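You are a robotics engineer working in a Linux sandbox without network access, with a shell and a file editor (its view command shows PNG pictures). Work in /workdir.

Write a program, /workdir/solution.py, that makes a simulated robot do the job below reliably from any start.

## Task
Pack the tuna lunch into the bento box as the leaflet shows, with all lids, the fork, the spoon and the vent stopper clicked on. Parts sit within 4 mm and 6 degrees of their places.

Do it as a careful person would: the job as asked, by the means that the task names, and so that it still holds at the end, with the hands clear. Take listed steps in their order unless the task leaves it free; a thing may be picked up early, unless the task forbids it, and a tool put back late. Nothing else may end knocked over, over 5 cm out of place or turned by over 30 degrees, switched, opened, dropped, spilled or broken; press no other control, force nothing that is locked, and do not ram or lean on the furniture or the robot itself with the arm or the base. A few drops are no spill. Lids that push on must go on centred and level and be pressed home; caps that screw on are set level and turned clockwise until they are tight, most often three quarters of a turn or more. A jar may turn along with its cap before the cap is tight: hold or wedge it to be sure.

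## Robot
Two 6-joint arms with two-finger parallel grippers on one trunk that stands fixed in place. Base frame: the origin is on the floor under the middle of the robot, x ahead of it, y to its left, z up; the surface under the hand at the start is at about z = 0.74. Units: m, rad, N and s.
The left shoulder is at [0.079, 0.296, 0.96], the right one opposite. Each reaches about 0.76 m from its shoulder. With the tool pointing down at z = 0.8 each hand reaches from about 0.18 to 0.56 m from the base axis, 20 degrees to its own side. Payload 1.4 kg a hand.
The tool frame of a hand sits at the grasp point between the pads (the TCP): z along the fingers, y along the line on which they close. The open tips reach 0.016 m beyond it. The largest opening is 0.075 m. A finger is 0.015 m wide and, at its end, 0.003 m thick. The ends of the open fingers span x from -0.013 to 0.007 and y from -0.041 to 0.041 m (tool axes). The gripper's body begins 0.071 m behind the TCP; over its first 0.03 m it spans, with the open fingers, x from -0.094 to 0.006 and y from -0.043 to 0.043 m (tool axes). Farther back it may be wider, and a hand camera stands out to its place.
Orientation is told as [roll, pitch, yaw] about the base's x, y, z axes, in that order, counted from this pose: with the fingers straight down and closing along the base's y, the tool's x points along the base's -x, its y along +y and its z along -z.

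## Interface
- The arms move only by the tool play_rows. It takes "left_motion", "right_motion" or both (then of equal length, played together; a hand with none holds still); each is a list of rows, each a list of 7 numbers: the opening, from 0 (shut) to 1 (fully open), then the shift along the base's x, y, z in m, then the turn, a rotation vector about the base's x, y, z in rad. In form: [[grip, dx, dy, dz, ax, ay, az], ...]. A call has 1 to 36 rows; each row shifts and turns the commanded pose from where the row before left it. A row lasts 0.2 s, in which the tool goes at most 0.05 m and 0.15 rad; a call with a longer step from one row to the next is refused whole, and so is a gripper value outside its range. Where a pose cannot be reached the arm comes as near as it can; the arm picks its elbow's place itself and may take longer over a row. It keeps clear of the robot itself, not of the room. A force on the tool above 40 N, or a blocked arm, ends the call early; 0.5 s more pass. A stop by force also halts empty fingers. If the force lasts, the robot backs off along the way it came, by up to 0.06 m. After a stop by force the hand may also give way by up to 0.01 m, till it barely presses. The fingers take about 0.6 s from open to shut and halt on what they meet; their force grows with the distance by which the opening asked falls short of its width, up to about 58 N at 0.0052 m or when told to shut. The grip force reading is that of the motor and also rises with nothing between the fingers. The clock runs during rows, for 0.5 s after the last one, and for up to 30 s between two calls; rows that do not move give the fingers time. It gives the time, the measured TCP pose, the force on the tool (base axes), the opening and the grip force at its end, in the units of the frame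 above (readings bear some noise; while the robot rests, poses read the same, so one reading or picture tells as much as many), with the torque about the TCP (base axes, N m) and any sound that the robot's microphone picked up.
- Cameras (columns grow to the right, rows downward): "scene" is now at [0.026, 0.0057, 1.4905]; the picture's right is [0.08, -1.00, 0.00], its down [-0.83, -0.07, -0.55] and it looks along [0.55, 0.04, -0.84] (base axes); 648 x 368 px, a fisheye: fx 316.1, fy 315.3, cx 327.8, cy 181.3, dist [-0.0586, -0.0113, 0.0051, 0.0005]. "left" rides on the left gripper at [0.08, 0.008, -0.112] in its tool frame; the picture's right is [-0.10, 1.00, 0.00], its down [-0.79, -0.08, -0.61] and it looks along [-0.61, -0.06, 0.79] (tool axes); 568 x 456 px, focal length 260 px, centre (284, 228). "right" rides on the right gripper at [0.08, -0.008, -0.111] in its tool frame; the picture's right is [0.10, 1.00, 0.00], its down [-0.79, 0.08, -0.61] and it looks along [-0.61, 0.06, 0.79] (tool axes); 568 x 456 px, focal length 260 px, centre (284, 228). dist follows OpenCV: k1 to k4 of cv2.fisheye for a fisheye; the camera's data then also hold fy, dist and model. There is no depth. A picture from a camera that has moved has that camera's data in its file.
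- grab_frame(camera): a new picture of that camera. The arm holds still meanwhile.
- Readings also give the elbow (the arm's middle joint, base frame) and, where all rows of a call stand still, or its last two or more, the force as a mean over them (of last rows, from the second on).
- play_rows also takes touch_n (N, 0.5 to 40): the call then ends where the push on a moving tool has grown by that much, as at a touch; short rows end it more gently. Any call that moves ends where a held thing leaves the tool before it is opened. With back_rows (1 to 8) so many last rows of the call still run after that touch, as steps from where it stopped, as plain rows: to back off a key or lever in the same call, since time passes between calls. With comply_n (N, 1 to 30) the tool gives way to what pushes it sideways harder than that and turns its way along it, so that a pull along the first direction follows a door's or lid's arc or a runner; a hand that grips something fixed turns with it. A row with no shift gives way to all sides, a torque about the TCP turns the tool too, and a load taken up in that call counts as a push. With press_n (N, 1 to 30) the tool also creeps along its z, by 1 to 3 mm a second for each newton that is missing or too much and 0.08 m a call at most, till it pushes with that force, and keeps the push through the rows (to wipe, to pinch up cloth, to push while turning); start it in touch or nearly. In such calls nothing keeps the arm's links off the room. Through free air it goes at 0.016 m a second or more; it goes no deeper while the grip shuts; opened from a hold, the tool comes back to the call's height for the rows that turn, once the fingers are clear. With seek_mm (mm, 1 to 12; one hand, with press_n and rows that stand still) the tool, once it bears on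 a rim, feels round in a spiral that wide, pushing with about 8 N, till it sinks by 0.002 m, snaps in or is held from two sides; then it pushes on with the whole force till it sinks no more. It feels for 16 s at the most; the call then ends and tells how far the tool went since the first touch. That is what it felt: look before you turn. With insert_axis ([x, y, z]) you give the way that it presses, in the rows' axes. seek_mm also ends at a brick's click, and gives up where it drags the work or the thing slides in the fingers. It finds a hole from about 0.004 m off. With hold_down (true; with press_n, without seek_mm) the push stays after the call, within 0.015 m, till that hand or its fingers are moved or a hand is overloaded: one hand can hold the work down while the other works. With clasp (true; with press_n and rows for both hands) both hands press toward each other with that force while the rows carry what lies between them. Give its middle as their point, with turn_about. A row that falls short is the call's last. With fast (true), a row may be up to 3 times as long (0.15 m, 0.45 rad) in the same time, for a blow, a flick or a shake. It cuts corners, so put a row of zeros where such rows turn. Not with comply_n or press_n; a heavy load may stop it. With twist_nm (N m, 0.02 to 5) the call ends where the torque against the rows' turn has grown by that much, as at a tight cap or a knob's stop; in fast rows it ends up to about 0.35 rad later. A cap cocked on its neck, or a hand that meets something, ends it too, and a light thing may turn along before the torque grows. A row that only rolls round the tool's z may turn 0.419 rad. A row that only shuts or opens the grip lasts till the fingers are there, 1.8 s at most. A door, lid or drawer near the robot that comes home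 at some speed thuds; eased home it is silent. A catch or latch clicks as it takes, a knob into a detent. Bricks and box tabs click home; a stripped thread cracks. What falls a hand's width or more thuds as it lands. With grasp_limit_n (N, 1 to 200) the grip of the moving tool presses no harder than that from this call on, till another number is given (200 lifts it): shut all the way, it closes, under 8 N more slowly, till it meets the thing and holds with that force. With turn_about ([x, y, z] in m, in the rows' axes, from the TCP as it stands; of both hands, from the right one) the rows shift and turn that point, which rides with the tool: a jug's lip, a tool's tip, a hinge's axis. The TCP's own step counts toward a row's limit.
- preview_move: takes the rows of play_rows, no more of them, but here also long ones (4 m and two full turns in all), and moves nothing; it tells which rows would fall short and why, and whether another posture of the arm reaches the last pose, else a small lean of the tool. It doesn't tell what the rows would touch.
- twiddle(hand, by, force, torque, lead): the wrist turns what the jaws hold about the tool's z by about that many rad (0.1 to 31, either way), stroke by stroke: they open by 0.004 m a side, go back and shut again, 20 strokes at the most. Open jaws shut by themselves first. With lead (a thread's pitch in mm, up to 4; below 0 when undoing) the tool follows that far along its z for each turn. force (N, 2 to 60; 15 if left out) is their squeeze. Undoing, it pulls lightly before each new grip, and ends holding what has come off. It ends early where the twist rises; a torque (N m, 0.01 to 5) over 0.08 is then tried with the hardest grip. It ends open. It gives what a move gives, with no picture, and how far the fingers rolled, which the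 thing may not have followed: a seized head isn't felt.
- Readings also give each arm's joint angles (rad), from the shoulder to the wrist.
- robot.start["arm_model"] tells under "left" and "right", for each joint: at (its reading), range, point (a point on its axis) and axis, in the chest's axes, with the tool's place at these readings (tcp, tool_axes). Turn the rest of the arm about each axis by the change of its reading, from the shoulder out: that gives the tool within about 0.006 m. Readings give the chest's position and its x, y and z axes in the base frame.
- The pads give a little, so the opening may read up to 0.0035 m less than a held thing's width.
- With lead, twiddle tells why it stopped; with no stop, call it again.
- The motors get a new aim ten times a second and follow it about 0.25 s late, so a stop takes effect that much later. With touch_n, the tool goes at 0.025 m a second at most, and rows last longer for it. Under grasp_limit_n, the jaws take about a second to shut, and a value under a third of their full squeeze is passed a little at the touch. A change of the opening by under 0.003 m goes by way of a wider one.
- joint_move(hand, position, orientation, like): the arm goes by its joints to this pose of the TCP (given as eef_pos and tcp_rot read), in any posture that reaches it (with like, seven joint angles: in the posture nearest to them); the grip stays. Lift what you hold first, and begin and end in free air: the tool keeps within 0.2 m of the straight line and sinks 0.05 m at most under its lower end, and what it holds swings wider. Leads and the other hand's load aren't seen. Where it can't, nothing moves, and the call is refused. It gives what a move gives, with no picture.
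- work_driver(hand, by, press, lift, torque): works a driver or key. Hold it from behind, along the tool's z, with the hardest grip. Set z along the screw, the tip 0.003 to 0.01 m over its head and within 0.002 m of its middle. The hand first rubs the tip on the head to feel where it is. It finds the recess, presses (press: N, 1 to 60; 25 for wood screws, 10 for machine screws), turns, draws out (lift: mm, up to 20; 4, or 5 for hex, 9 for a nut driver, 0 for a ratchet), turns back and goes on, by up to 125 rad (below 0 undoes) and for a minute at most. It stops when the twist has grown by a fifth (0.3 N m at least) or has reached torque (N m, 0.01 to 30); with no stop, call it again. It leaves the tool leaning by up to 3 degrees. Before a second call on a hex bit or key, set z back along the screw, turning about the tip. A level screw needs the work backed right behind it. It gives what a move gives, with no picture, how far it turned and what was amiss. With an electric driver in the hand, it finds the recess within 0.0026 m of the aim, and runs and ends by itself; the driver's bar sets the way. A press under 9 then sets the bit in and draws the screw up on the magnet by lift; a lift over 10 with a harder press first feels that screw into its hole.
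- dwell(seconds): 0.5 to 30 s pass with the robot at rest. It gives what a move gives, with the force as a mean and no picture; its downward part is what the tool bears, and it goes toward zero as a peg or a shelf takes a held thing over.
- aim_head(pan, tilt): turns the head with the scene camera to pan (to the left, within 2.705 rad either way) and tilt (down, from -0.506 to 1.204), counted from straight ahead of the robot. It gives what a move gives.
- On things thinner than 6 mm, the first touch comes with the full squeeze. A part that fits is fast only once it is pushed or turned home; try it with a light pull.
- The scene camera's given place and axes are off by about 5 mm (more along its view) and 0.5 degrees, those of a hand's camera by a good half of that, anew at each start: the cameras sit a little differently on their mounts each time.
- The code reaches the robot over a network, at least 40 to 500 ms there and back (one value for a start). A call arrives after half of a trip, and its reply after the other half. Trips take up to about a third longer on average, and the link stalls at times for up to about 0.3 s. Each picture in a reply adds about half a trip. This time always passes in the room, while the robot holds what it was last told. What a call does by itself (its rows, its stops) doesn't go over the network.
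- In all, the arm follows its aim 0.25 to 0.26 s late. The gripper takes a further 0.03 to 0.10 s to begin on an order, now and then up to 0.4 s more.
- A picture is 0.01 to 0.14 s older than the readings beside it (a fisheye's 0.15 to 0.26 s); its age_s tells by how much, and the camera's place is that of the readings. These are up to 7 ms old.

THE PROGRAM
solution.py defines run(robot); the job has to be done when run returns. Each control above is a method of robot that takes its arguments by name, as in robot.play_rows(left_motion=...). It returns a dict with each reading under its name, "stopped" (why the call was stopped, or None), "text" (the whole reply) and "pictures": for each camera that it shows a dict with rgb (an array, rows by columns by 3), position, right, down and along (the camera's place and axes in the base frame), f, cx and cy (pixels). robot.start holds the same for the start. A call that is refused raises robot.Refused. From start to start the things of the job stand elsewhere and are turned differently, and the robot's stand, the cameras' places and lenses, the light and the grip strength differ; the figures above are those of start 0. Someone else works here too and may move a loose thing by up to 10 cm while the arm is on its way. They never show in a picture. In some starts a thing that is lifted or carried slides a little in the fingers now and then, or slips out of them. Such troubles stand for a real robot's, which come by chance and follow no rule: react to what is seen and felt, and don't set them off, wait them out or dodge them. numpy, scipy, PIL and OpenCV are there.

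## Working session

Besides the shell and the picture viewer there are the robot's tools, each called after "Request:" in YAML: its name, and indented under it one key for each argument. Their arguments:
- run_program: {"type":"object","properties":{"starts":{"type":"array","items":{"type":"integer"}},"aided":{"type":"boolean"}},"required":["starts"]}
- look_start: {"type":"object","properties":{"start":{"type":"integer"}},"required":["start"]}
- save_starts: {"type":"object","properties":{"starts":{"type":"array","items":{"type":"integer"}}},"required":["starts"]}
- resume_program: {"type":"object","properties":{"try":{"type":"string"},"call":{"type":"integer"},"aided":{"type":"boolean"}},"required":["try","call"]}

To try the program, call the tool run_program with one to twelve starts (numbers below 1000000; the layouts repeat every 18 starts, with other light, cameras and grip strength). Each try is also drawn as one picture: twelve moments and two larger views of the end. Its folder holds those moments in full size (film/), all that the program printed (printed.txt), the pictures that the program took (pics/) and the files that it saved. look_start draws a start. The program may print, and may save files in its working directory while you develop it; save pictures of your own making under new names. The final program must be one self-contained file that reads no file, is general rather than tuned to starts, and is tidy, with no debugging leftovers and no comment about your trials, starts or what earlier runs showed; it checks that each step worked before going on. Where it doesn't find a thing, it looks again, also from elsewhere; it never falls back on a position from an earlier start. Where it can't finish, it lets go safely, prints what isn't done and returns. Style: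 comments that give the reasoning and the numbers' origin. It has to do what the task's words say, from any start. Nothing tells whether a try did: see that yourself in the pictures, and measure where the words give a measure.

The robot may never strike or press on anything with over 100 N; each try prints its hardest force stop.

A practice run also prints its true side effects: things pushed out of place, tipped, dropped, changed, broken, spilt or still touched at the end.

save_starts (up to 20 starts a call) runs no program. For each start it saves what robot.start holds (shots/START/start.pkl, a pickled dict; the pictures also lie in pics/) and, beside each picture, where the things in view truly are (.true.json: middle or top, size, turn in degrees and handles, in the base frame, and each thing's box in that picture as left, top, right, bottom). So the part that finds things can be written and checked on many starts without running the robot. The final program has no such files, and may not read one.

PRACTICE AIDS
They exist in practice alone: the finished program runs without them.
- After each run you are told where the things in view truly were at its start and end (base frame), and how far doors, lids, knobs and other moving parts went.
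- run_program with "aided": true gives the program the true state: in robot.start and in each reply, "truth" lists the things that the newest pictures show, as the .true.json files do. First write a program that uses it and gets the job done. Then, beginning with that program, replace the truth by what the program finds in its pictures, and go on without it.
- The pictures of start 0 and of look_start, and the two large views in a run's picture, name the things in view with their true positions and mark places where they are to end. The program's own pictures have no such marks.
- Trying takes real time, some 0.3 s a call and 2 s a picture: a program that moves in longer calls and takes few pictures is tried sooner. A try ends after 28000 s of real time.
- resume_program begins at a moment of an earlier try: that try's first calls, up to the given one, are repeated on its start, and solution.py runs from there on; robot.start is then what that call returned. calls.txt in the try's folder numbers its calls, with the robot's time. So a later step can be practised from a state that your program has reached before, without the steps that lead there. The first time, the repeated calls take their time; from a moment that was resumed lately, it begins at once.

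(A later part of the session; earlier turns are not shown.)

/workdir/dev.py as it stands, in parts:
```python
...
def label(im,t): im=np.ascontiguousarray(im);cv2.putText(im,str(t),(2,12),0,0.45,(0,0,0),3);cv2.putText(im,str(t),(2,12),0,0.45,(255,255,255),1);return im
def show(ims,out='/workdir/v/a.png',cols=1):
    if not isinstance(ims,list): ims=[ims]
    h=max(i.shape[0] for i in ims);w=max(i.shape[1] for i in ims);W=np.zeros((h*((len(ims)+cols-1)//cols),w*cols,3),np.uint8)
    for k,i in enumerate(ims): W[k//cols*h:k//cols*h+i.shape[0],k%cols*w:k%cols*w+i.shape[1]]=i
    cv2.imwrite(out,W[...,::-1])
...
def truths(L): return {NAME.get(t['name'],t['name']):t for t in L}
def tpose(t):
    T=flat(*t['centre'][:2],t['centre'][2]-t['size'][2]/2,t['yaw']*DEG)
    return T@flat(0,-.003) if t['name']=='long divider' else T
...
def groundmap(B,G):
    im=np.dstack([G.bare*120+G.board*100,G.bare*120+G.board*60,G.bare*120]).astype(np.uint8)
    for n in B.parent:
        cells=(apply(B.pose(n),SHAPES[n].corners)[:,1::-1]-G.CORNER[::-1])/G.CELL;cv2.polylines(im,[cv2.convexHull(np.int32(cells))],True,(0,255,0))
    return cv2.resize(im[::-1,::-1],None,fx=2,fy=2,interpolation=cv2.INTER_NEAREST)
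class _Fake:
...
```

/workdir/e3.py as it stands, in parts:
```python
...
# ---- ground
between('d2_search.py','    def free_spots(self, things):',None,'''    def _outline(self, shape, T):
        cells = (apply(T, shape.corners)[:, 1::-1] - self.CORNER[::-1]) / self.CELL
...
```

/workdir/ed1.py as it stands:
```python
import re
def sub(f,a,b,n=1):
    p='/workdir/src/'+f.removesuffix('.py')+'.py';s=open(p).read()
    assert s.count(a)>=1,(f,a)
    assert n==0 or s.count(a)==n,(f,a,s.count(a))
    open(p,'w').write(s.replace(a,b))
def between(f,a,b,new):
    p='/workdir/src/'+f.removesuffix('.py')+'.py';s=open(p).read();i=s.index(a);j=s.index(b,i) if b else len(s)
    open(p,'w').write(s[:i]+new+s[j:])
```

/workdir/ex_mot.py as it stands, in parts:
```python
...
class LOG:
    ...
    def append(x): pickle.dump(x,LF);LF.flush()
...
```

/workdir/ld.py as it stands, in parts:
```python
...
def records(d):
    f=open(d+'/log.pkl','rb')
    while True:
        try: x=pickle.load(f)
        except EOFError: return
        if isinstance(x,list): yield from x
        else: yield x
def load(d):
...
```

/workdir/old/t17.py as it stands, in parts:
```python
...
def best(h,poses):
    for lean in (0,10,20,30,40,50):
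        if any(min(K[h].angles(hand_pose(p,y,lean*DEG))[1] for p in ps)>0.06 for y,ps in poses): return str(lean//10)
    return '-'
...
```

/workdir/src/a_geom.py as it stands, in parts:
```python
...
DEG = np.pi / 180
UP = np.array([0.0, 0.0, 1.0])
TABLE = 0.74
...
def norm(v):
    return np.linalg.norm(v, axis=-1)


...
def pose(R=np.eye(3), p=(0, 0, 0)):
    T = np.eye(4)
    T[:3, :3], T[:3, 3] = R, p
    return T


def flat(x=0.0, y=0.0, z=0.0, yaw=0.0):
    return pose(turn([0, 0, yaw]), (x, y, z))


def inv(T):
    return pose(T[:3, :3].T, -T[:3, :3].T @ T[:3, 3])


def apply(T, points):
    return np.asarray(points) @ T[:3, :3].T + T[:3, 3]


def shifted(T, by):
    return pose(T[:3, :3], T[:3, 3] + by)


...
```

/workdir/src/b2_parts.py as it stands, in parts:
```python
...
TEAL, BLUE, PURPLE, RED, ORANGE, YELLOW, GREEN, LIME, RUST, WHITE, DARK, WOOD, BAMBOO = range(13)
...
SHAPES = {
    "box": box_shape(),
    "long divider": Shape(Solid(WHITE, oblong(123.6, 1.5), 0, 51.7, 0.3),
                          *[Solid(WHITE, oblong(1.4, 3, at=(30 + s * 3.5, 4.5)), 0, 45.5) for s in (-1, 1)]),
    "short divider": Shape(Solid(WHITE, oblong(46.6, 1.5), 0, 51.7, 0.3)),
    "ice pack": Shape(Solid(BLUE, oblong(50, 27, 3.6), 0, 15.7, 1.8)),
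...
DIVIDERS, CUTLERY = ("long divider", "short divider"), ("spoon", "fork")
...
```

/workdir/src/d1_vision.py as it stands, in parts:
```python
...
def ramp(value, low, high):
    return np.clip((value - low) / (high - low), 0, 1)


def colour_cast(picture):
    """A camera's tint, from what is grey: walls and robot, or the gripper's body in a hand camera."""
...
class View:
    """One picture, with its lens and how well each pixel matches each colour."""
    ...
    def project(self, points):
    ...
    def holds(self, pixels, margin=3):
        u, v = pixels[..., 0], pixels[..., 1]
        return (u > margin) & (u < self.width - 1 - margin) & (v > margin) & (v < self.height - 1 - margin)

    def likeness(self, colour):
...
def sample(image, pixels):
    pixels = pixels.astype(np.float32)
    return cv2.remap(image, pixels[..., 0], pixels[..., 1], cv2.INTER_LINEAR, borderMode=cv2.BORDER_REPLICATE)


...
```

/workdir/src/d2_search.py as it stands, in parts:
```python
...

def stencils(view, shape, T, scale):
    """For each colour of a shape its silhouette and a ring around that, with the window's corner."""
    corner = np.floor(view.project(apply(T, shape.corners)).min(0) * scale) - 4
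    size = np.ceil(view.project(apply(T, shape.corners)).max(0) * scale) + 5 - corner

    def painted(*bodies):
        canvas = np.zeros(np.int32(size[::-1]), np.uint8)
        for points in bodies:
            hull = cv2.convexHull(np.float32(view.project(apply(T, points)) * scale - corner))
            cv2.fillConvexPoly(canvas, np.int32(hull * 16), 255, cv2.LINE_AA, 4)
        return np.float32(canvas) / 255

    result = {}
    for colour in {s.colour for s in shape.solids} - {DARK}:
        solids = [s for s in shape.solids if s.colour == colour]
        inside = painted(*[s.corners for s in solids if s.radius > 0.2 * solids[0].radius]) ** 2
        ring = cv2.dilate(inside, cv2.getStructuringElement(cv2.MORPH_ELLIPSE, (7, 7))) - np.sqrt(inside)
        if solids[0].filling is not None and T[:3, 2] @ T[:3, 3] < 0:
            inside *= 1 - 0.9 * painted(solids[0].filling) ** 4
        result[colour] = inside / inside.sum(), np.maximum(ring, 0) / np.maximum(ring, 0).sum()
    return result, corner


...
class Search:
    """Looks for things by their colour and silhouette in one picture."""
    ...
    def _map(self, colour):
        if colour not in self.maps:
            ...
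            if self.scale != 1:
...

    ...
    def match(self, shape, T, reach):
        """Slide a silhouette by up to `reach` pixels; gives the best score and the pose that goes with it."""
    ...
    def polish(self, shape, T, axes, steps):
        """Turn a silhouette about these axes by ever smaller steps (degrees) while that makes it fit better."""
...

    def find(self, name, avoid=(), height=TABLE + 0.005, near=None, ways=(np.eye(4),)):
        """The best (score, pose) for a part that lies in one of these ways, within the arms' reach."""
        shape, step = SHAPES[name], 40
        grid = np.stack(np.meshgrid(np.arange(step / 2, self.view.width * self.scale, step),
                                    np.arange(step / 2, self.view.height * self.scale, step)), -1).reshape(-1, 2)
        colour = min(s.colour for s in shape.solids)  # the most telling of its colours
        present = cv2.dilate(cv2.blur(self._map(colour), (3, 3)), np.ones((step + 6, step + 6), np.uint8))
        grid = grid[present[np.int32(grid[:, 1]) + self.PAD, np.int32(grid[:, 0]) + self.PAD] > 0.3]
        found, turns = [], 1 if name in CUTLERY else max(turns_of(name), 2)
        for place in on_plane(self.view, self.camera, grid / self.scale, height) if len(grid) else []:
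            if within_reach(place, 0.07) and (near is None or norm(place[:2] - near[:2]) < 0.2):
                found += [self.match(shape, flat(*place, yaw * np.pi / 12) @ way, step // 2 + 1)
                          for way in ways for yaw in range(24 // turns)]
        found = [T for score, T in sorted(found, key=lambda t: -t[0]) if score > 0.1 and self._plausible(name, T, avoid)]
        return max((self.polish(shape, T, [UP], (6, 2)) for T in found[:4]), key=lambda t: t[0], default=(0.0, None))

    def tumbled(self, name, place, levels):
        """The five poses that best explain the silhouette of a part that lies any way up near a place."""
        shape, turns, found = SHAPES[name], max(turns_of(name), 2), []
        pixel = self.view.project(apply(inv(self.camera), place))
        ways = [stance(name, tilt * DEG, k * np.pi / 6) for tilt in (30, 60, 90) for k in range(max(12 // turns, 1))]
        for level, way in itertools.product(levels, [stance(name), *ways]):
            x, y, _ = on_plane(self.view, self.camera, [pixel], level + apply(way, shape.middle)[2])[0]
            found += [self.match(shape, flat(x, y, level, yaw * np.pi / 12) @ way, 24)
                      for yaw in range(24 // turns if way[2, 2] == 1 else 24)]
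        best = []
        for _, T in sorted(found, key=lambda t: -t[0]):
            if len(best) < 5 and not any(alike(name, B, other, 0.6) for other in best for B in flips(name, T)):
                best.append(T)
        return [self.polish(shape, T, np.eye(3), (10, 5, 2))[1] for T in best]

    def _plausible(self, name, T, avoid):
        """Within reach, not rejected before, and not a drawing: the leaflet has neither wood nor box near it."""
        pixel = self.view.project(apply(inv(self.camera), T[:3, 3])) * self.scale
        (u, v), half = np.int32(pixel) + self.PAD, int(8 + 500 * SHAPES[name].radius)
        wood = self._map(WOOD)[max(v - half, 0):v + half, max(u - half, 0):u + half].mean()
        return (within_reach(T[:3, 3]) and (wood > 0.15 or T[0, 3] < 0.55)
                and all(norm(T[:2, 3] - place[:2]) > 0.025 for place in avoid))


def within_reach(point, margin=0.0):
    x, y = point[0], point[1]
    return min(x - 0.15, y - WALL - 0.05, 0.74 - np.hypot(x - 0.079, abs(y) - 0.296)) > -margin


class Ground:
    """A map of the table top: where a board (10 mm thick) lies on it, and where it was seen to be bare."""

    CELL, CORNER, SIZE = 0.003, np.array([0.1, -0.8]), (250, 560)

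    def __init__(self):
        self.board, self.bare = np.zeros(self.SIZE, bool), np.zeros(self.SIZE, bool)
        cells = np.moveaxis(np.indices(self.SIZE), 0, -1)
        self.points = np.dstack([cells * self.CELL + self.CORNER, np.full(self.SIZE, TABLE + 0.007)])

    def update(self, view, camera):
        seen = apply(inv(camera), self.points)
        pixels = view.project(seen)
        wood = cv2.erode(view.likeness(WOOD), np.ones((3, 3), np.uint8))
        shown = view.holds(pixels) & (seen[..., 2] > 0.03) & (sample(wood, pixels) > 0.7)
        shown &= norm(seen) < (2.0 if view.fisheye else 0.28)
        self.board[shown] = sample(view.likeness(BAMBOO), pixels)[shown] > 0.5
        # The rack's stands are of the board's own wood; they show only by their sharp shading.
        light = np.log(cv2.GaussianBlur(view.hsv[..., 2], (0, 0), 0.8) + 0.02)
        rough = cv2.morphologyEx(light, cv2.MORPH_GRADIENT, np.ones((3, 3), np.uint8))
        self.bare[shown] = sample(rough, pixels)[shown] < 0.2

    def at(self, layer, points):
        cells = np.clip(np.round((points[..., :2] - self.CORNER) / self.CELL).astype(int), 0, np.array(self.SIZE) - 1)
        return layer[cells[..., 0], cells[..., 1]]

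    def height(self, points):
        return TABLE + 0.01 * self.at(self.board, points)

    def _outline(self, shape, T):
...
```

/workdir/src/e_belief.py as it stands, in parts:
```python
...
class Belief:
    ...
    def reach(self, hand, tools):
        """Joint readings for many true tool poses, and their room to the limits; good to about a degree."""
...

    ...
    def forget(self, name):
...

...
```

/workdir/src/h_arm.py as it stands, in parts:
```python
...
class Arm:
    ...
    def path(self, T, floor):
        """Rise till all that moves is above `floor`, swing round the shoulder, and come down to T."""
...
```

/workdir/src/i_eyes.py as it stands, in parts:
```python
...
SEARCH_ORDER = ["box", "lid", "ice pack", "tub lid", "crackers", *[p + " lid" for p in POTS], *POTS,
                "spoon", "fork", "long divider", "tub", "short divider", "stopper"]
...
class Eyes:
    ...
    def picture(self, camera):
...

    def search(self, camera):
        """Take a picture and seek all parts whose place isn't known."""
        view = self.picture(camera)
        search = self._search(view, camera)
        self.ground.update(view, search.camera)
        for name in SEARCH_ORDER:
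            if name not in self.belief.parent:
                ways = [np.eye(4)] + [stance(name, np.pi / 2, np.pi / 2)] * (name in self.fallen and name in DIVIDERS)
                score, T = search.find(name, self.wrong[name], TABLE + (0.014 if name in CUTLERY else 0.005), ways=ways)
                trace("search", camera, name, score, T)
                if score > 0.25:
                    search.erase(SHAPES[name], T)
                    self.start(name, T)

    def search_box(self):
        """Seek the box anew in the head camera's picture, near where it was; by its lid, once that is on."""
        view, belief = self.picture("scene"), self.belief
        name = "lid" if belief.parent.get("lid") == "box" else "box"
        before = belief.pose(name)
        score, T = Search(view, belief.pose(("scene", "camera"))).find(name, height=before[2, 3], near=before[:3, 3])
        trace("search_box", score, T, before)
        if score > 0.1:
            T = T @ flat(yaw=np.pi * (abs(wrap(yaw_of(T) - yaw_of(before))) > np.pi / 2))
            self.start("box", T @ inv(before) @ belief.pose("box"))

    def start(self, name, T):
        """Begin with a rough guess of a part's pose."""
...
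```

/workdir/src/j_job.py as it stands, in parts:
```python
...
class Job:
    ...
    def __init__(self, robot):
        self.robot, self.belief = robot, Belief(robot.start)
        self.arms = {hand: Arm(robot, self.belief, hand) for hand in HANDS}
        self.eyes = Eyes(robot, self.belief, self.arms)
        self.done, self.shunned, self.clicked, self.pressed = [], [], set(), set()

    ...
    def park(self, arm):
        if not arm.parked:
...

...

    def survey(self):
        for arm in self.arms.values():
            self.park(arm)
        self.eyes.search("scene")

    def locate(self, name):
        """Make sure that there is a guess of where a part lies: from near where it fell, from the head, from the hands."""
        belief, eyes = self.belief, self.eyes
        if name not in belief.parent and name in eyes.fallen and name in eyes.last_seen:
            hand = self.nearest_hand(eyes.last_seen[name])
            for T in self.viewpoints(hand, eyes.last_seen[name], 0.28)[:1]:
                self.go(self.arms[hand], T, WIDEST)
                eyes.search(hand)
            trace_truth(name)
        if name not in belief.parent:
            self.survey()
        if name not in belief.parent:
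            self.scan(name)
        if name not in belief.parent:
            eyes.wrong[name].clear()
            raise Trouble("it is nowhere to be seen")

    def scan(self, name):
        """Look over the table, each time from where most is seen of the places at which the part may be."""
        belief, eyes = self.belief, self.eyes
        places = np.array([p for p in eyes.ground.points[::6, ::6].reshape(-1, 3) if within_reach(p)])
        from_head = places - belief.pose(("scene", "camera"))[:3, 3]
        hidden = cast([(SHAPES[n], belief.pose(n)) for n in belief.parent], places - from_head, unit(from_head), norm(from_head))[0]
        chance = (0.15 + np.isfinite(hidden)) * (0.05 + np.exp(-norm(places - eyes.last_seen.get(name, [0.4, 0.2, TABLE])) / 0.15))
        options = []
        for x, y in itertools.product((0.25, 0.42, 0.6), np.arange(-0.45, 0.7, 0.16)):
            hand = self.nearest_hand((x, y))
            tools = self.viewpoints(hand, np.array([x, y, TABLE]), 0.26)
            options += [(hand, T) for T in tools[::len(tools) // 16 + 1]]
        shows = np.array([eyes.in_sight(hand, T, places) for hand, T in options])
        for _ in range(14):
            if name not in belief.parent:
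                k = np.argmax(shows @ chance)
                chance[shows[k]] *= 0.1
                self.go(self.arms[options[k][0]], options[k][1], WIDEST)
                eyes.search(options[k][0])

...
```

View /workdir/v/a.png

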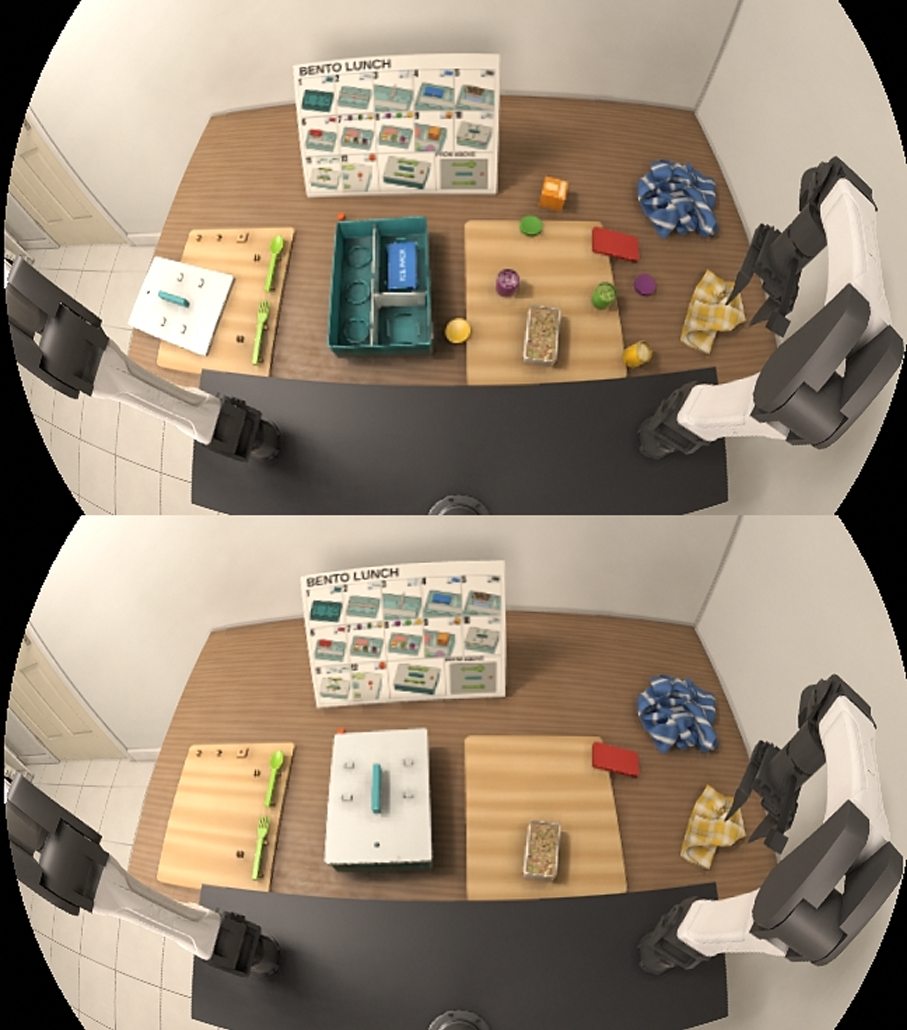

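```bash
cd /workdir && export OMP_NUM_THREADS=1 OPENBLAS_NUM_THREADS=1 && cat ld.py && cat > t80.py <<'EOF'
from dev import *
import os
def scenes():
    if os.path.exists('scenes.pkl'): return pickle.load(open('scenes.pkl','rb'))
    out={}
    for d in sorted(glob.glob('runs/01[234]_*')):
        st=None
        for n,k,r in records(d):
            if n=='start': st=r
            if n=='grab_frame' and k['camera']=='scene':
                T=truths(r.get('truth') or [])
                out[d[5:]]=(r['pictures']['scene'],colour_cast(st['pictures']['scene']),T);break
    pickle.dump(out,open('scenes.pkl','wb'));return out
if __name__=='__main__':
    ims=[]
    for key,(p,tint,T) in scenes().items():
        if 'tub' not in T: print(key,'no tub');continue
        v=View(p,tint);S=Search(v,v.given);P=tpose(T['tub'])
        s,Q=S.polish(SHAPES['tub'],P,[UP],(2,))
        px=v.project(apply(inv(v.given),apply(Q,[0,0,.03]))).astype(int)
        h=v.hsv[px[1]-5:px[1]+6,px[0]-5:px[0]+6].reshape(-1,3)
        print(key,int(key.split('t')[-1])%18,'%.2f'%s,np.median(h,0),h.std(0))
        ims.append(label(cv2.resize(np.uint8(np.clip(v.image,0,255))[max(px[1]-30,0):px[1]+30,px[0]-30:px[0]+30],(150,150)),'%.2f'%s))
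    show(ims,cols=8)
EOF
python t80.py
```

```text
from exk import *
def records(d):
    f=open(d+'/log.pkl','rb')
    while True:
        try: x=pickle.load(f)
        except EOFError: return
        if isinstance(x,list): yield from x
        else: yield x
def load(d):
    out=[];prev=last=None;tag=None
    for n,k,r in records(d):
        if n=='start': start=last=r
        elif n=='tag': tag=k
        elif n=='grab_frame':
            c=k['camera'];out.append(dict(cam=c,pic=r['pictures'][c],truth={t['name']:t for t in r.get('truth',[])},rd=last,prev=prev,tag=r.get('tag',tag)))
        elif 'left_eef_pos' in r: prev=last;last=r
    return start,out
012_start18 0 0.61 [36.21  0.33  0.62] [3.95 0.03 0.03]
012_start19 1 0.74 [36.86  0.35  0.54] [3.93 0.03 0.04]
012_start21 3 0.74 [38.27  0.33  0.71] [3.82 0.03 0.06]
012_start22 4 0.67 [36.76  0.36  0.57] [3.99 0.03 0.05]
012_start25 7 0.62 [36.94  0.35  0.62] [5.   0.05 0.09]
012_start27 9 0.68 [37.18  0.35  0.56] [4.18 0.03 0.04]
012_start31 13 0.73 [37.16  0.33  0.66] [3.66 0.03 0.06]
012_start33 15 0.72 [36.79  0.36  0.49] [5.4  0.04 0.05]
013_start23 5 0.61 [36.15  0.35  0.54] [5.09 0.03 0.05]
013_start24 6 0.70 [37.58  0.34  0.6 ] [2.84 0.03 0.04]
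013_start26 8 0.52 [36.65  0.33  0.57] [3.5  0.05 0.05]
013_start28 10 0.73 [36.68  0.34  0.63] [4.36 0.06 0.04]
013_start29 11 0.69 [38.62  0.33  0.58] [3.63 0.04 0.04]
013_start30 12 0.61 [36.87  0.33  0.67] [3.86 0.03 0.04]
013_start32 14 0.44 [37.06  0.37  0.42] [4.4  0.04 0.04]
013_start34 16 0.60 [37.85  0.35  0.66] [3.47 0.03 0.05]
013_start35 17 0.55 [37.07  0.31  0.65] [3.96 0.05 0.05]
013_start37 1 0.75 [40.21  0.32  0.68] [3.61 0.03 0.05]
013_start38 2 0.64 [36.02  0.32  0.59] [2.72 0.05 0.06]
013_start39 3 0.66 [37.78  0.33  0.64] [3.96 0.04 0.05]
014_start41 5 0.66 [37.85  0.35  0.63] [4.01 0.03 0.05]
014_start42 6 0.73 [38.38  0.36  0.56] [3.72 0.03 0.04]
014_start44 8 0.59 [37.36  0.34  0.68] [4.07 0.03 0.05]
014_start45 9 0.70 [36.51  0.35  0.55] [4.22 0.03 0.05]
014_start46 10 0.76 [37.43  0.34  0.62] [3.9  0.05 0.04]
014_start48 12 0.53 [38.32  0.32  0.62] [4.28 0.04 0.04]
014_start49 13 0.73 [37.45  0.33  0.63] [4.28 0.03 0.06]
014_start50 14 0.54 [35.78  0.36  0.62] [3.81 0.03 0.04]
014_start51 15 0.66 [36.5   0.36  0.46] [4.59 0.03 0.03]
014_start52 16 0.70 [37.49  0.34  0.53] [3.33 0.03 0.03]
014_start53 17 0.68 [37.66  0.33  0.64] [3.41 0.05 0.06]
014_start55 1 0.69 [36.77  0.36  0.49] [3.72 0.03 0.03]
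```

View /workdir/v/a.png

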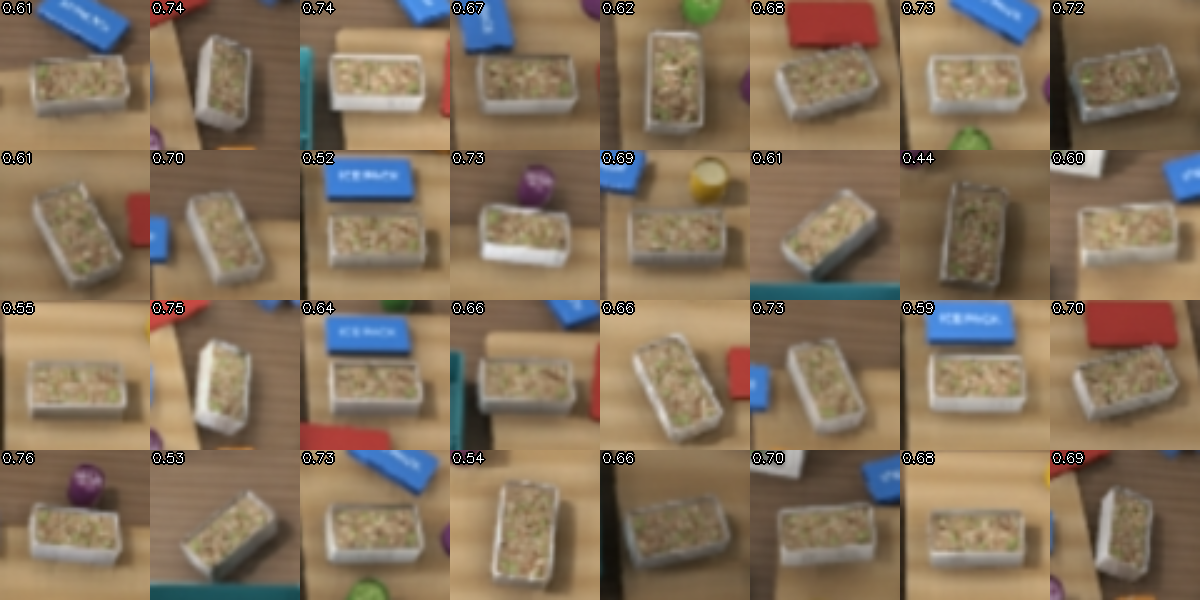

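```bash
cd /workdir && export OMP_NUM_THREADS=1 OPENBLAS_NUM_THREADS=1 && cat > t81.py <<'EOF'
from t80 import *
p,tint,T=scenes()['014_start50'];v=View(p,tint);S=Search(v,v.given);P=tpose(T['tub']);print(fp(P))
for dy in (-15,-7,0,7,15):
    print([round(S.match(SHAPES['tub'],shifted(P@flat(yaw=dy*DEG),np.array(d)),21)[0],2) for d in ([0,0,0],[.03,0,0],[-.03,0,0],[0,.03,0],[0,-.03,0],[0,0,-.005])])
print(S._plausible('tub',P,[]))
pl=S._plausible
def f(n,T,a):
    r=pl(n,T,a);return r
s,Q=S.find('tub');print(s,fp(Q))
EOF
python t81.py
```

```text
<[ 270. -146.  750.] [  0.   0. 170.]>
[0.26, 0.27, 0.25, 0.25, 0.27, 0.26]
[0.36, 0.36, 0.36, 0.32, 0.41, 0.37]
[0.54, 0.56, 0.52, 0.51, 0.55, 0.54]
[0.43, 0.42, 0.42, 0.44, 0.42, 0.43]
[0.28, 0.29, 0.27, 0.29, 0.28, 0.29]
True
0.4642488360404968 <[416. 450. 745.] [0. 0. 0.]>
```

```bash
cd /workdir && export OMP_NUM_THREADS=1 OPENBLAS_NUM_THREADS=1 && cat > e5.py <<'EOF'
from ed1 import *
sub('d2_search','def find(self, name, avoid=(), height=TABLE + 0.005, near=None, ways=(np.eye(4),)):','def find(self, name, allowed, height=TABLE + 0.005, ways=(np.eye(4),)):')
sub('d2_search','"""The best (score, pose) for a part that lies in one of these ways, within the arms\' reach."""','"""The best (score, pose) for a part that lies in one of these ways, at an `allowed` place within the arms\' reach."""')
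sub('d2_search','if within_reach(place, 0.07) and (near is None or norm(place[:2] - near[:2]) < 0.2):','if within_reach(place, 0.07):')
between('d2_search','        found = [T for score, T in sorted(found, key=lambda t: -t[0]) if score > 0.1','    def tumbled','''        best = []
        for score, T in sorted(found, key=lambda t: -t[0]):
            known = sum(norm((T - other)[:2, 3]) < shape.radius for other in best)
            if score > 0.1 and len(best) < 8 and known < 2 and allowed(T[:3, 3]) and self._plausible(name, T):
                best.append(T)
        return max((self.polish(shape, T, [UP], (6, 2)) for T in best), key=lambda t: t[0], default=(0.0, None))

''')
between('d2_search','    def _plausible','def within_reach','''    def _plausible(self, name, T):
        """Within reach, and not a drawing: the leaflet has neither wood nor box near it."""
        pixel = self.view.project(apply(inv(self.camera), T[:3, 3])) * self.scale
        (u, v), half = np.int32(pixel) + self.PAD, int(8 + 500 * SHAPES[name].radius)
        wood = self._map(WOOD)[max(v - half, 0):v + half, max(u - half, 0):u + half].mean()
        return within_reach(T[:3, 3]) and (wood > 0.15 or T[0, 3] < 0.55)

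    def on_sheet(self, points):
        """Which points the head sees on the leaflet: a white patch, drawings and all, that is larger than the parts."""
        white = cv2.morphologyEx(np.uint8(self._map(WHITE) > 0.5), cv2.MORPH_CLOSE, square(15))
        white = cv2.dilate(cv2.erode(white, square(41)), square(45))
        return (sample(white, self.view.project(apply(inv(self.camera), points)) + self.PAD) > 0) & (points[..., 0] > 0.55)


''')
sub('d2_search','def stencils(','''def square(size):
    return np.ones((size, size), np.uint8)


def stencils(''')
sub('d2_search','np.ones((step + 6, step + 6), np.uint8)','square(step + 6)')
sub('d2_search','np.ones((3, 3), np.uint8)','square(3)',0)
sub('d2_search','''"""A map of the table top: where a board (10 mm thick) lies on it, and where it was seen to be bare."""''','''"""A map of the table top: where a board (10 mm thick) lies on it, where it is bare, and where the leaflet is."""''')
sub('d2_search','self.board, self.bare = np.zeros(self.SIZE, bool), np.zeros(self.SIZE, bool)','self.board, self.bare, self.sheet, self.inner, self.outer = np.zeros((5, *self.SIZE), bool)')
between('d2_search','        self.board[shown] = sample','    def at(self','''        self.board[shown] = sample(view.likeness(BAMBOO), pixels)[shown] > 0.5
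        if view.fisheye:
            # A hand's own shadow can fool its camera, so it only sharpens the outlines that the head has seen.
            patches = cv2.findContours(cv2.medianBlur(np.uint8(self.board), 5), cv2.RETR_EXTERNAL, cv2.CHAIN_APPROX_SIMPLE)[0]
            boards = np.zeros(self.SIZE, np.uint8)
            cv2.drawContours(boards, [cv2.convexHull(p) for p in patches if cv2.contourArea(p) > 600], -1, 1, -1)
            self.inner, self.outer = cv2.erode(boards, square(11)) > 0, cv2.dilate(boards, square(11)) > 0
            # The rack's stands are of the board's own wood; they show only by their sharp shading.
            light = np.log(cv2.GaussianBlur(view.hsv[..., 2], (0, 0), 0.8) + 0.02)
            self.bare = shown & (sample(cv2.morphologyEx(light, cv2.MORPH_GRADIENT, square(3)), pixels) < 0.2)
        self.board = self.board & self.outer | self.inner

''')
sub('i_eyes','''        for name in SEARCH_ORDER:
            if name not in self.belief.parent:
''','''
        def allowed(place):
            return (name in ("box", "lid") or not self.ground.at(self.ground.sheet, place)) and all(
                norm((place - other)[:2]) > 0.025 for other in self.wrong[name])

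        for name in SEARCH_ORDER:
            if name == SEARCH_ORDER[2] and camera == "scene":  # by now the large white lid is blanked out
                self.ground.sheet = search.on_sheet(self.ground.points)
            if name not in self.belief.parent:
''')
sub('i_eyes','search.find(name, self.wrong[name], TABLE + (0.014 if name in CUTLERY else 0.005), ways=ways)','search.find(name, allowed, TABLE + (0.014 if name in CUTLERY else 0.005), ways)')
sub('i_eyes','''        score, T = Search(view, belief.pose(("scene", "camera"))).find(name, height=before[2, 3], near=before[:3, 3])
''','''        search = Search(view, belief.pose(("scene", "camera")))
        score, T = search.find(name, lambda place: norm(place - before[:3, 3]) < 0.17, before[2, 3])
''')
EOF
python e5.py && cat > t82.py <<'EOF'
from t80 import *
import dev
ims=[];st=pickle.load(open('shots/0/start.pkl','rb'))
sel=sys.argv[1:] 
for key,(p,tint,T) in scenes().items():
    if sel and key[-2:] not in sel: continue
    r=dev._Fake(st);r.next=p;job=Job(r);e=job.eyes;e.tints['scene']=tint;t=time.time();e.search('scene');B=job.belief;G=e.ground
    bad=[n for n in T if n in SHAPES and (n not in B.parent or norm(B.pose(n)[:2,3]-T[n]['centre'][:2])>.025)]
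    print(key,int(key[-2:])%18,'%.1f'%(time.time()-t),[(n,'-' if n not in B.parent else np.round(B.pose(n)[:2,3]*1000)) for n in bad])
    im=groundmap(B,G)[::2,::2].copy();im[G.sheet[::-1,::-1],2]=255
    ims.append(label(im[50:,40:500],key))
show(ims[:24],cols=3)
EOF
python t82.py
```

```text
012_start18 0 3.8 []
012_start19 1 3.3 []
012_start21 3 3.9 []
012_start22 4 4.0 []
012_start25 7 3.9 []
012_start27 9 3.7 []
012_start31 13 3.2 []
012_start33 15 3.9 []
013_start23 5 3.3 []
013_start24 6 3.7 [('celery pot', array([ 556., -356.])), ('onion pot', array([ 338., -230.]))]
013_start26 8 3.6 []
013_start28 10 4.6 [('celery pot', array([ 230., -160.])), ('celery pot lid', array([ 226., -453.]))]
013_start29 11 3.3 []
013_start30 12 3.5 []
013_start32 14 3.9 [('short divider', array([ 283., -127.])), ('tub', array([538., 576.])), ('mayonnaise pot', array([298.,  -7.])), ('celery pot', array([ 363., -286.])), ('onion pot', array([ 396., -100.])), ('mayonnaise pot lid', array([ 237., -332.]))]
013_start34 16 3.2 []
013_start35 17 3.0 []
013_start37 1 3.1 []
013_start38 2 3.6 []
013_start39 3 4.1 []
014_start41 5 3.5 []
014_start42 6 3.8 []
014_start44 8 3.8 []
014_start45 9 4.2 []
014_start46 10 4.8 []
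014_start48 12 4.2 []
014_start49 13 4.0 []
014_start50 14 3.8 [('mayonnaise pot', array([282.,   5.])), ('mayonnaise pot lid', array([ 227., -318.]))]
014_start51 15 3.7 []
014_start52 16 3.4 [('short divider', array([508., 646.]))]
014_start53 17 3.7 []
014_start55 1 3.2 []
```

View /workdir/v/a.png

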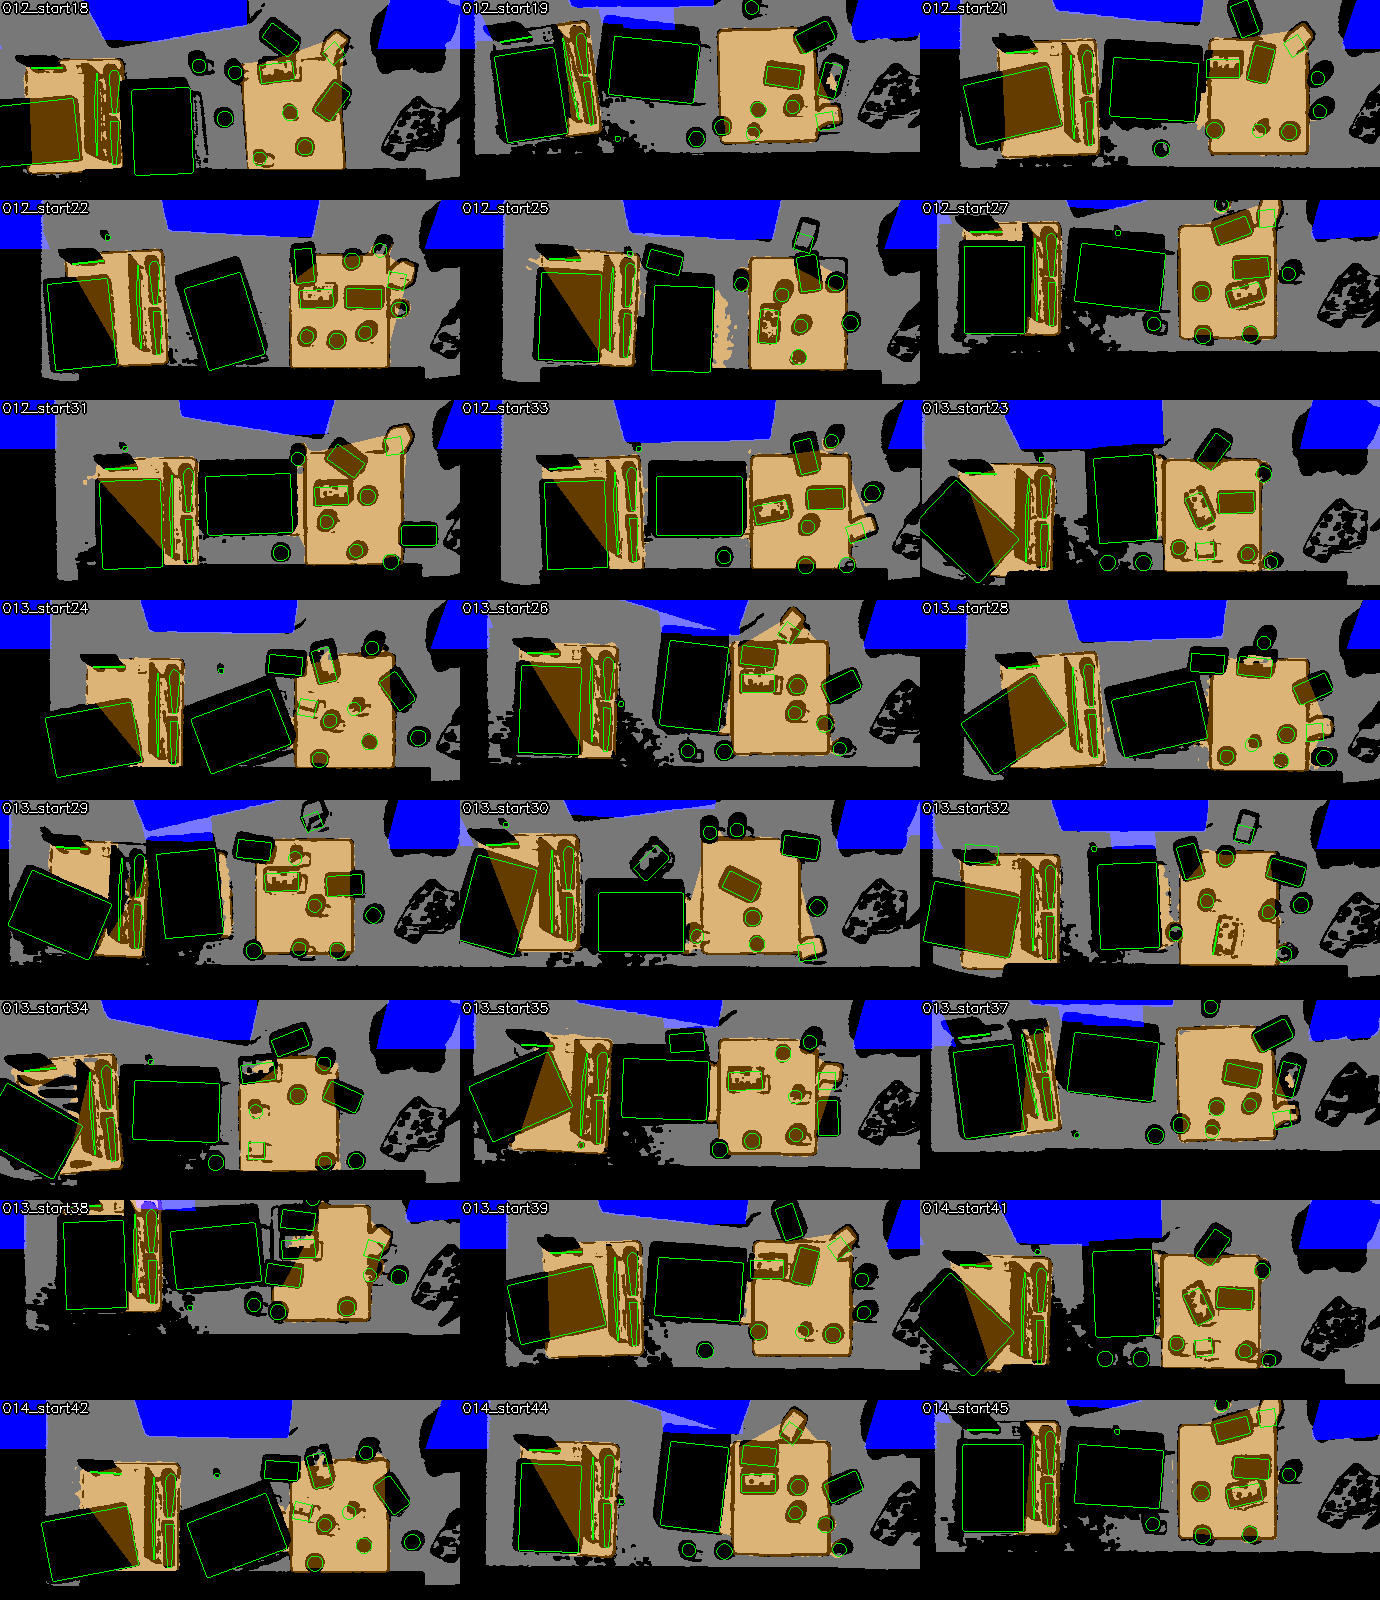

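```bash
cd /workdir && export OMP_NUM_THREADS=1 OPENBLAS_NUM_THREADS=1 && cat > e6.py <<'EOF'
from ed1 import *
sub('d2_search','self._map(WHITE) > 0.5','self._map(WHITE) > 0.85')
sub('d2_search','''        wood = cv2.erode(view.likeness(WOOD), square(3))
        shown = view.holds(pixels) & (seen[..., 2] > 0.03) & (sample(wood, pixels) > 0.7)
''','''        wood = cv2.erode(view.likeness(WOOD) * (view.hsv[..., 1] < 0.62), square(3))
        shown = view.holds(pixels) & (seen[..., 2] > 0.03) & (sample(wood, pixels) > 0.35)
''')
between('d2_search','            boards = np.zeros(self.SIZE','            # The rack\'s stands','''            patches = [patch for patch in patches if cv2.contourArea(patch) * self.CELL ** 2 > 0.005]
            inner, outer = np.zeros((2, *self.SIZE), np.uint8)
            for patch in patches:
                cv2.fillConvexPoly(inner, cv2.convexHull(patch), 1)
                cv2.fillConvexPoly(outer, np.int32(cv2.boxPoints(cv2.minAreaRect(patch))), 1)
            self.inner, self.outer = cv2.erode(inner, square(13)) > 0, cv2.dilate(outer, square(11)) > 0
''')
sub('d2_search','''            inside *= 1 - 0.9 * painted(solids[0].filling) ** 4
''','''            filling = painted(solids[0].filling) ** 4
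            inside *= 1 - 0.9 * filling
            ring += (colour == WHITE) * cv2.erode(filling, square(3))  # only the tub's filling is unlike its wall
''')
sub('i_eyes','''    def search(self, camera):
        """Take a picture and seek all parts whose place isn't known."""
        view = self.picture(camera)
''','''    def search(self, camera, wanted=None):
        """Take a picture and seek all parts whose place isn't known; a `wanted` one before those that it resembles."""
        view = self.picture(camera)
''')
sub('i_eyes','''        for name in SEARCH_ORDER:
            if name == SEARCH_ORDER[2] and camera == "scene":  # by now the large white lid is blanked out
''','''        for k, name in enumerate(sorted(SEARCH_ORDER, key=lambda name: (name not in ("box", "lid"), name != wanted))):
            if k == 2 and camera == "scene":  # by now the large white lid is blanked out
''')
sub('j_job','''    def survey(self):
        for arm in self.arms.values():
            self.park(arm)
        self.eyes.search("scene")
''','''    def survey(self, wanted=None):
        """Look from the head, with the arms out of the way. Rough guesses are dropped, as they may be mistakes."""
        for arm in self.arms.values():
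            self.park(arm)
        guesses = {name: self.belief.pose(name) for name in set(self.belief.parent) - self.eyes.sure - self.eyes.fallen}
        for name in guesses:
            self.belief.forget(name)
        self.eyes.search("scene", wanted)
        for name, T in guesses.items():  # one that the head can't see is kept, unless its place has been taken
            if name not in self.belief.parent and all(norm((T - self.belief.pose(n))[:2, 3]) > 0.03 for n in self.belief.parent):
                self.eyes.start(name, T)
        self.surveyed = len(self.done)
''')
sub('j_job','''            self.survey()
        if name not in belief.parent:
            self.scan(name)''','''            self.survey(name if name in eyes.last_seen or eyes.wrong[name] else None)
        if name not in belief.parent:
            self.scan(name)''')
sub('j_job','eyes.search(hand)\n','eyes.search(hand, name)\n')
sub('j_job','eyes.search(options[k][0])','eyes.search(options[k][0], name)')
sub('j_job','self.done, self.shunned, self.clicked, self.pressed = [], [], set(), set()','self.done, self.shunned, self.clicked, self.pressed, self.surveyed = [], [], set(), set(), None')
EOF
python e6.py && sed -i 's/show(ims\[:24\],cols=3)/show(ims[:12],cols=3)/' t82.py && python t82.py | grep -v '\[\]'; python t82.py 18 19 25 31 32 34 35 26 29 45 50 52 >/dev/null
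```

```text
013_start24 6 3.6 [('celery pot', array([ 556., -356.])), ('onion pot', array([ 338., -230.]))]
013_start28 10 3.4 [('celery pot', array([ 230., -160.])), ('celery pot lid', array([ 226., -453.]))]
013_start32 14 3.0 [('tub', array([146., 827.])), ('mayonnaise pot', array([298.,  -7.])), ('celery pot', array([ 363., -286.])), ('onion pot', array([ 396., -100.])), ('mayonnaise pot lid', array([ 237., -332.]))]
013_start35 17 3.0 [('short divider', array([475.,  15.])), ('tub', array([598., 550.]))]
014_start48 12 4.1 [('tub', array([ 765., -475.]))]
014_start50 14 3.7 [('mayonnaise pot', array([282.,   5.])), ('mayonnaise pot lid', array([ 227., -318.]))]
014_start52 16 3.4 [('short divider', array([508., 646.]))]
```

View /workdir/v/a.png

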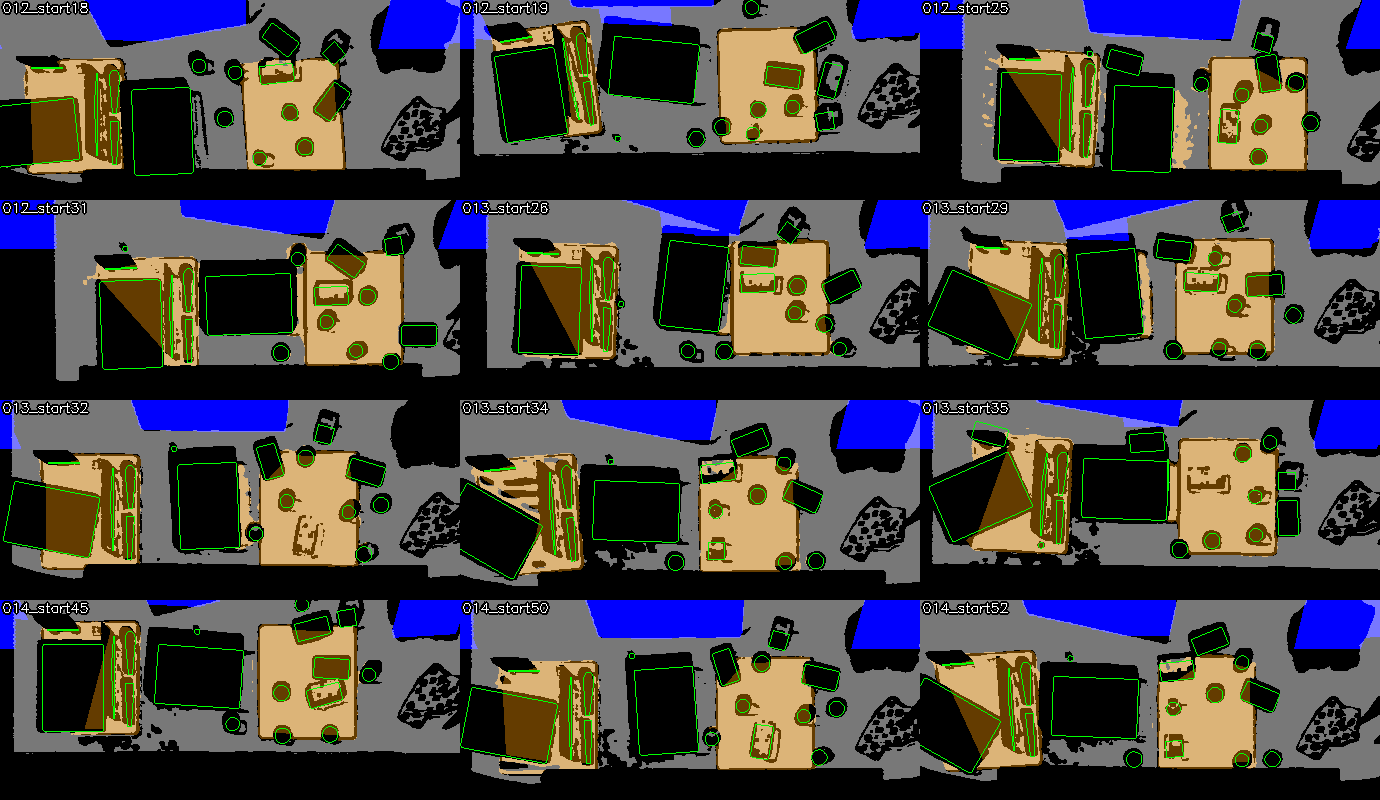

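```bash
cd /workdir && export OMP_NUM_THREADS=1 OPENBLAS_NUM_THREADS=1 && cat > t83.py <<'EOF'
from t80 import *
ims=[]
S=scenes()
def tuna(v):
    hue,sat,val=cv2.split(v.hsv)
    beige=ramp(np.abs(hue-40),28,18)*ramp(np.abs(sat-0.35),0.17,0.1)
    res=cv2.medianBlur(np.float32(np.abs(hue-cv2.blur(np.clip(hue,10,80),(7,7)))),5)
    return beige,res
for key in ('013_start32','013_start35','014_start48','012_start33','013_start38','013_start24'):
    p,tint,T=S[key];v=View(p,tint);b,res=tuna(v);P=tpose(T['tub'])
    px=v.project(apply(inv(v.given),apply(P,[0,0,.03]))).astype(int)
    print(key,np.percentile(res[px[1]-5:px[1]+6,px[0]-5:px[0]+6],[10,50]),np.percentile(res[v.likeness(WOOD)>.9],[50,75,90]))
    ims.append(np.uint8(255*(b*ramp(res,0.8,1.5)))[60:300,60:600,None].repeat(3,2));cv2.circle(ims[-1],tuple(px-60),30,(255,0,0))
show(ims,cols=2)
EOF
python t83.py
```

```text
013_start32 [0.79 1.52] [0.51 0.85 2.08]
013_start35 [1.44 1.99] [0.39 0.63 1.63]
014_start48 [1.43 2.11] [0.4  0.65 1.47]
012_start33 [1.22 1.97] [0.52 0.87 2.46]
013_start38 [0.94 1.68] [0.41 0.67 1.67]
013_start24 [1.21 1.47] [0.41 0.65 1.7 ]
```

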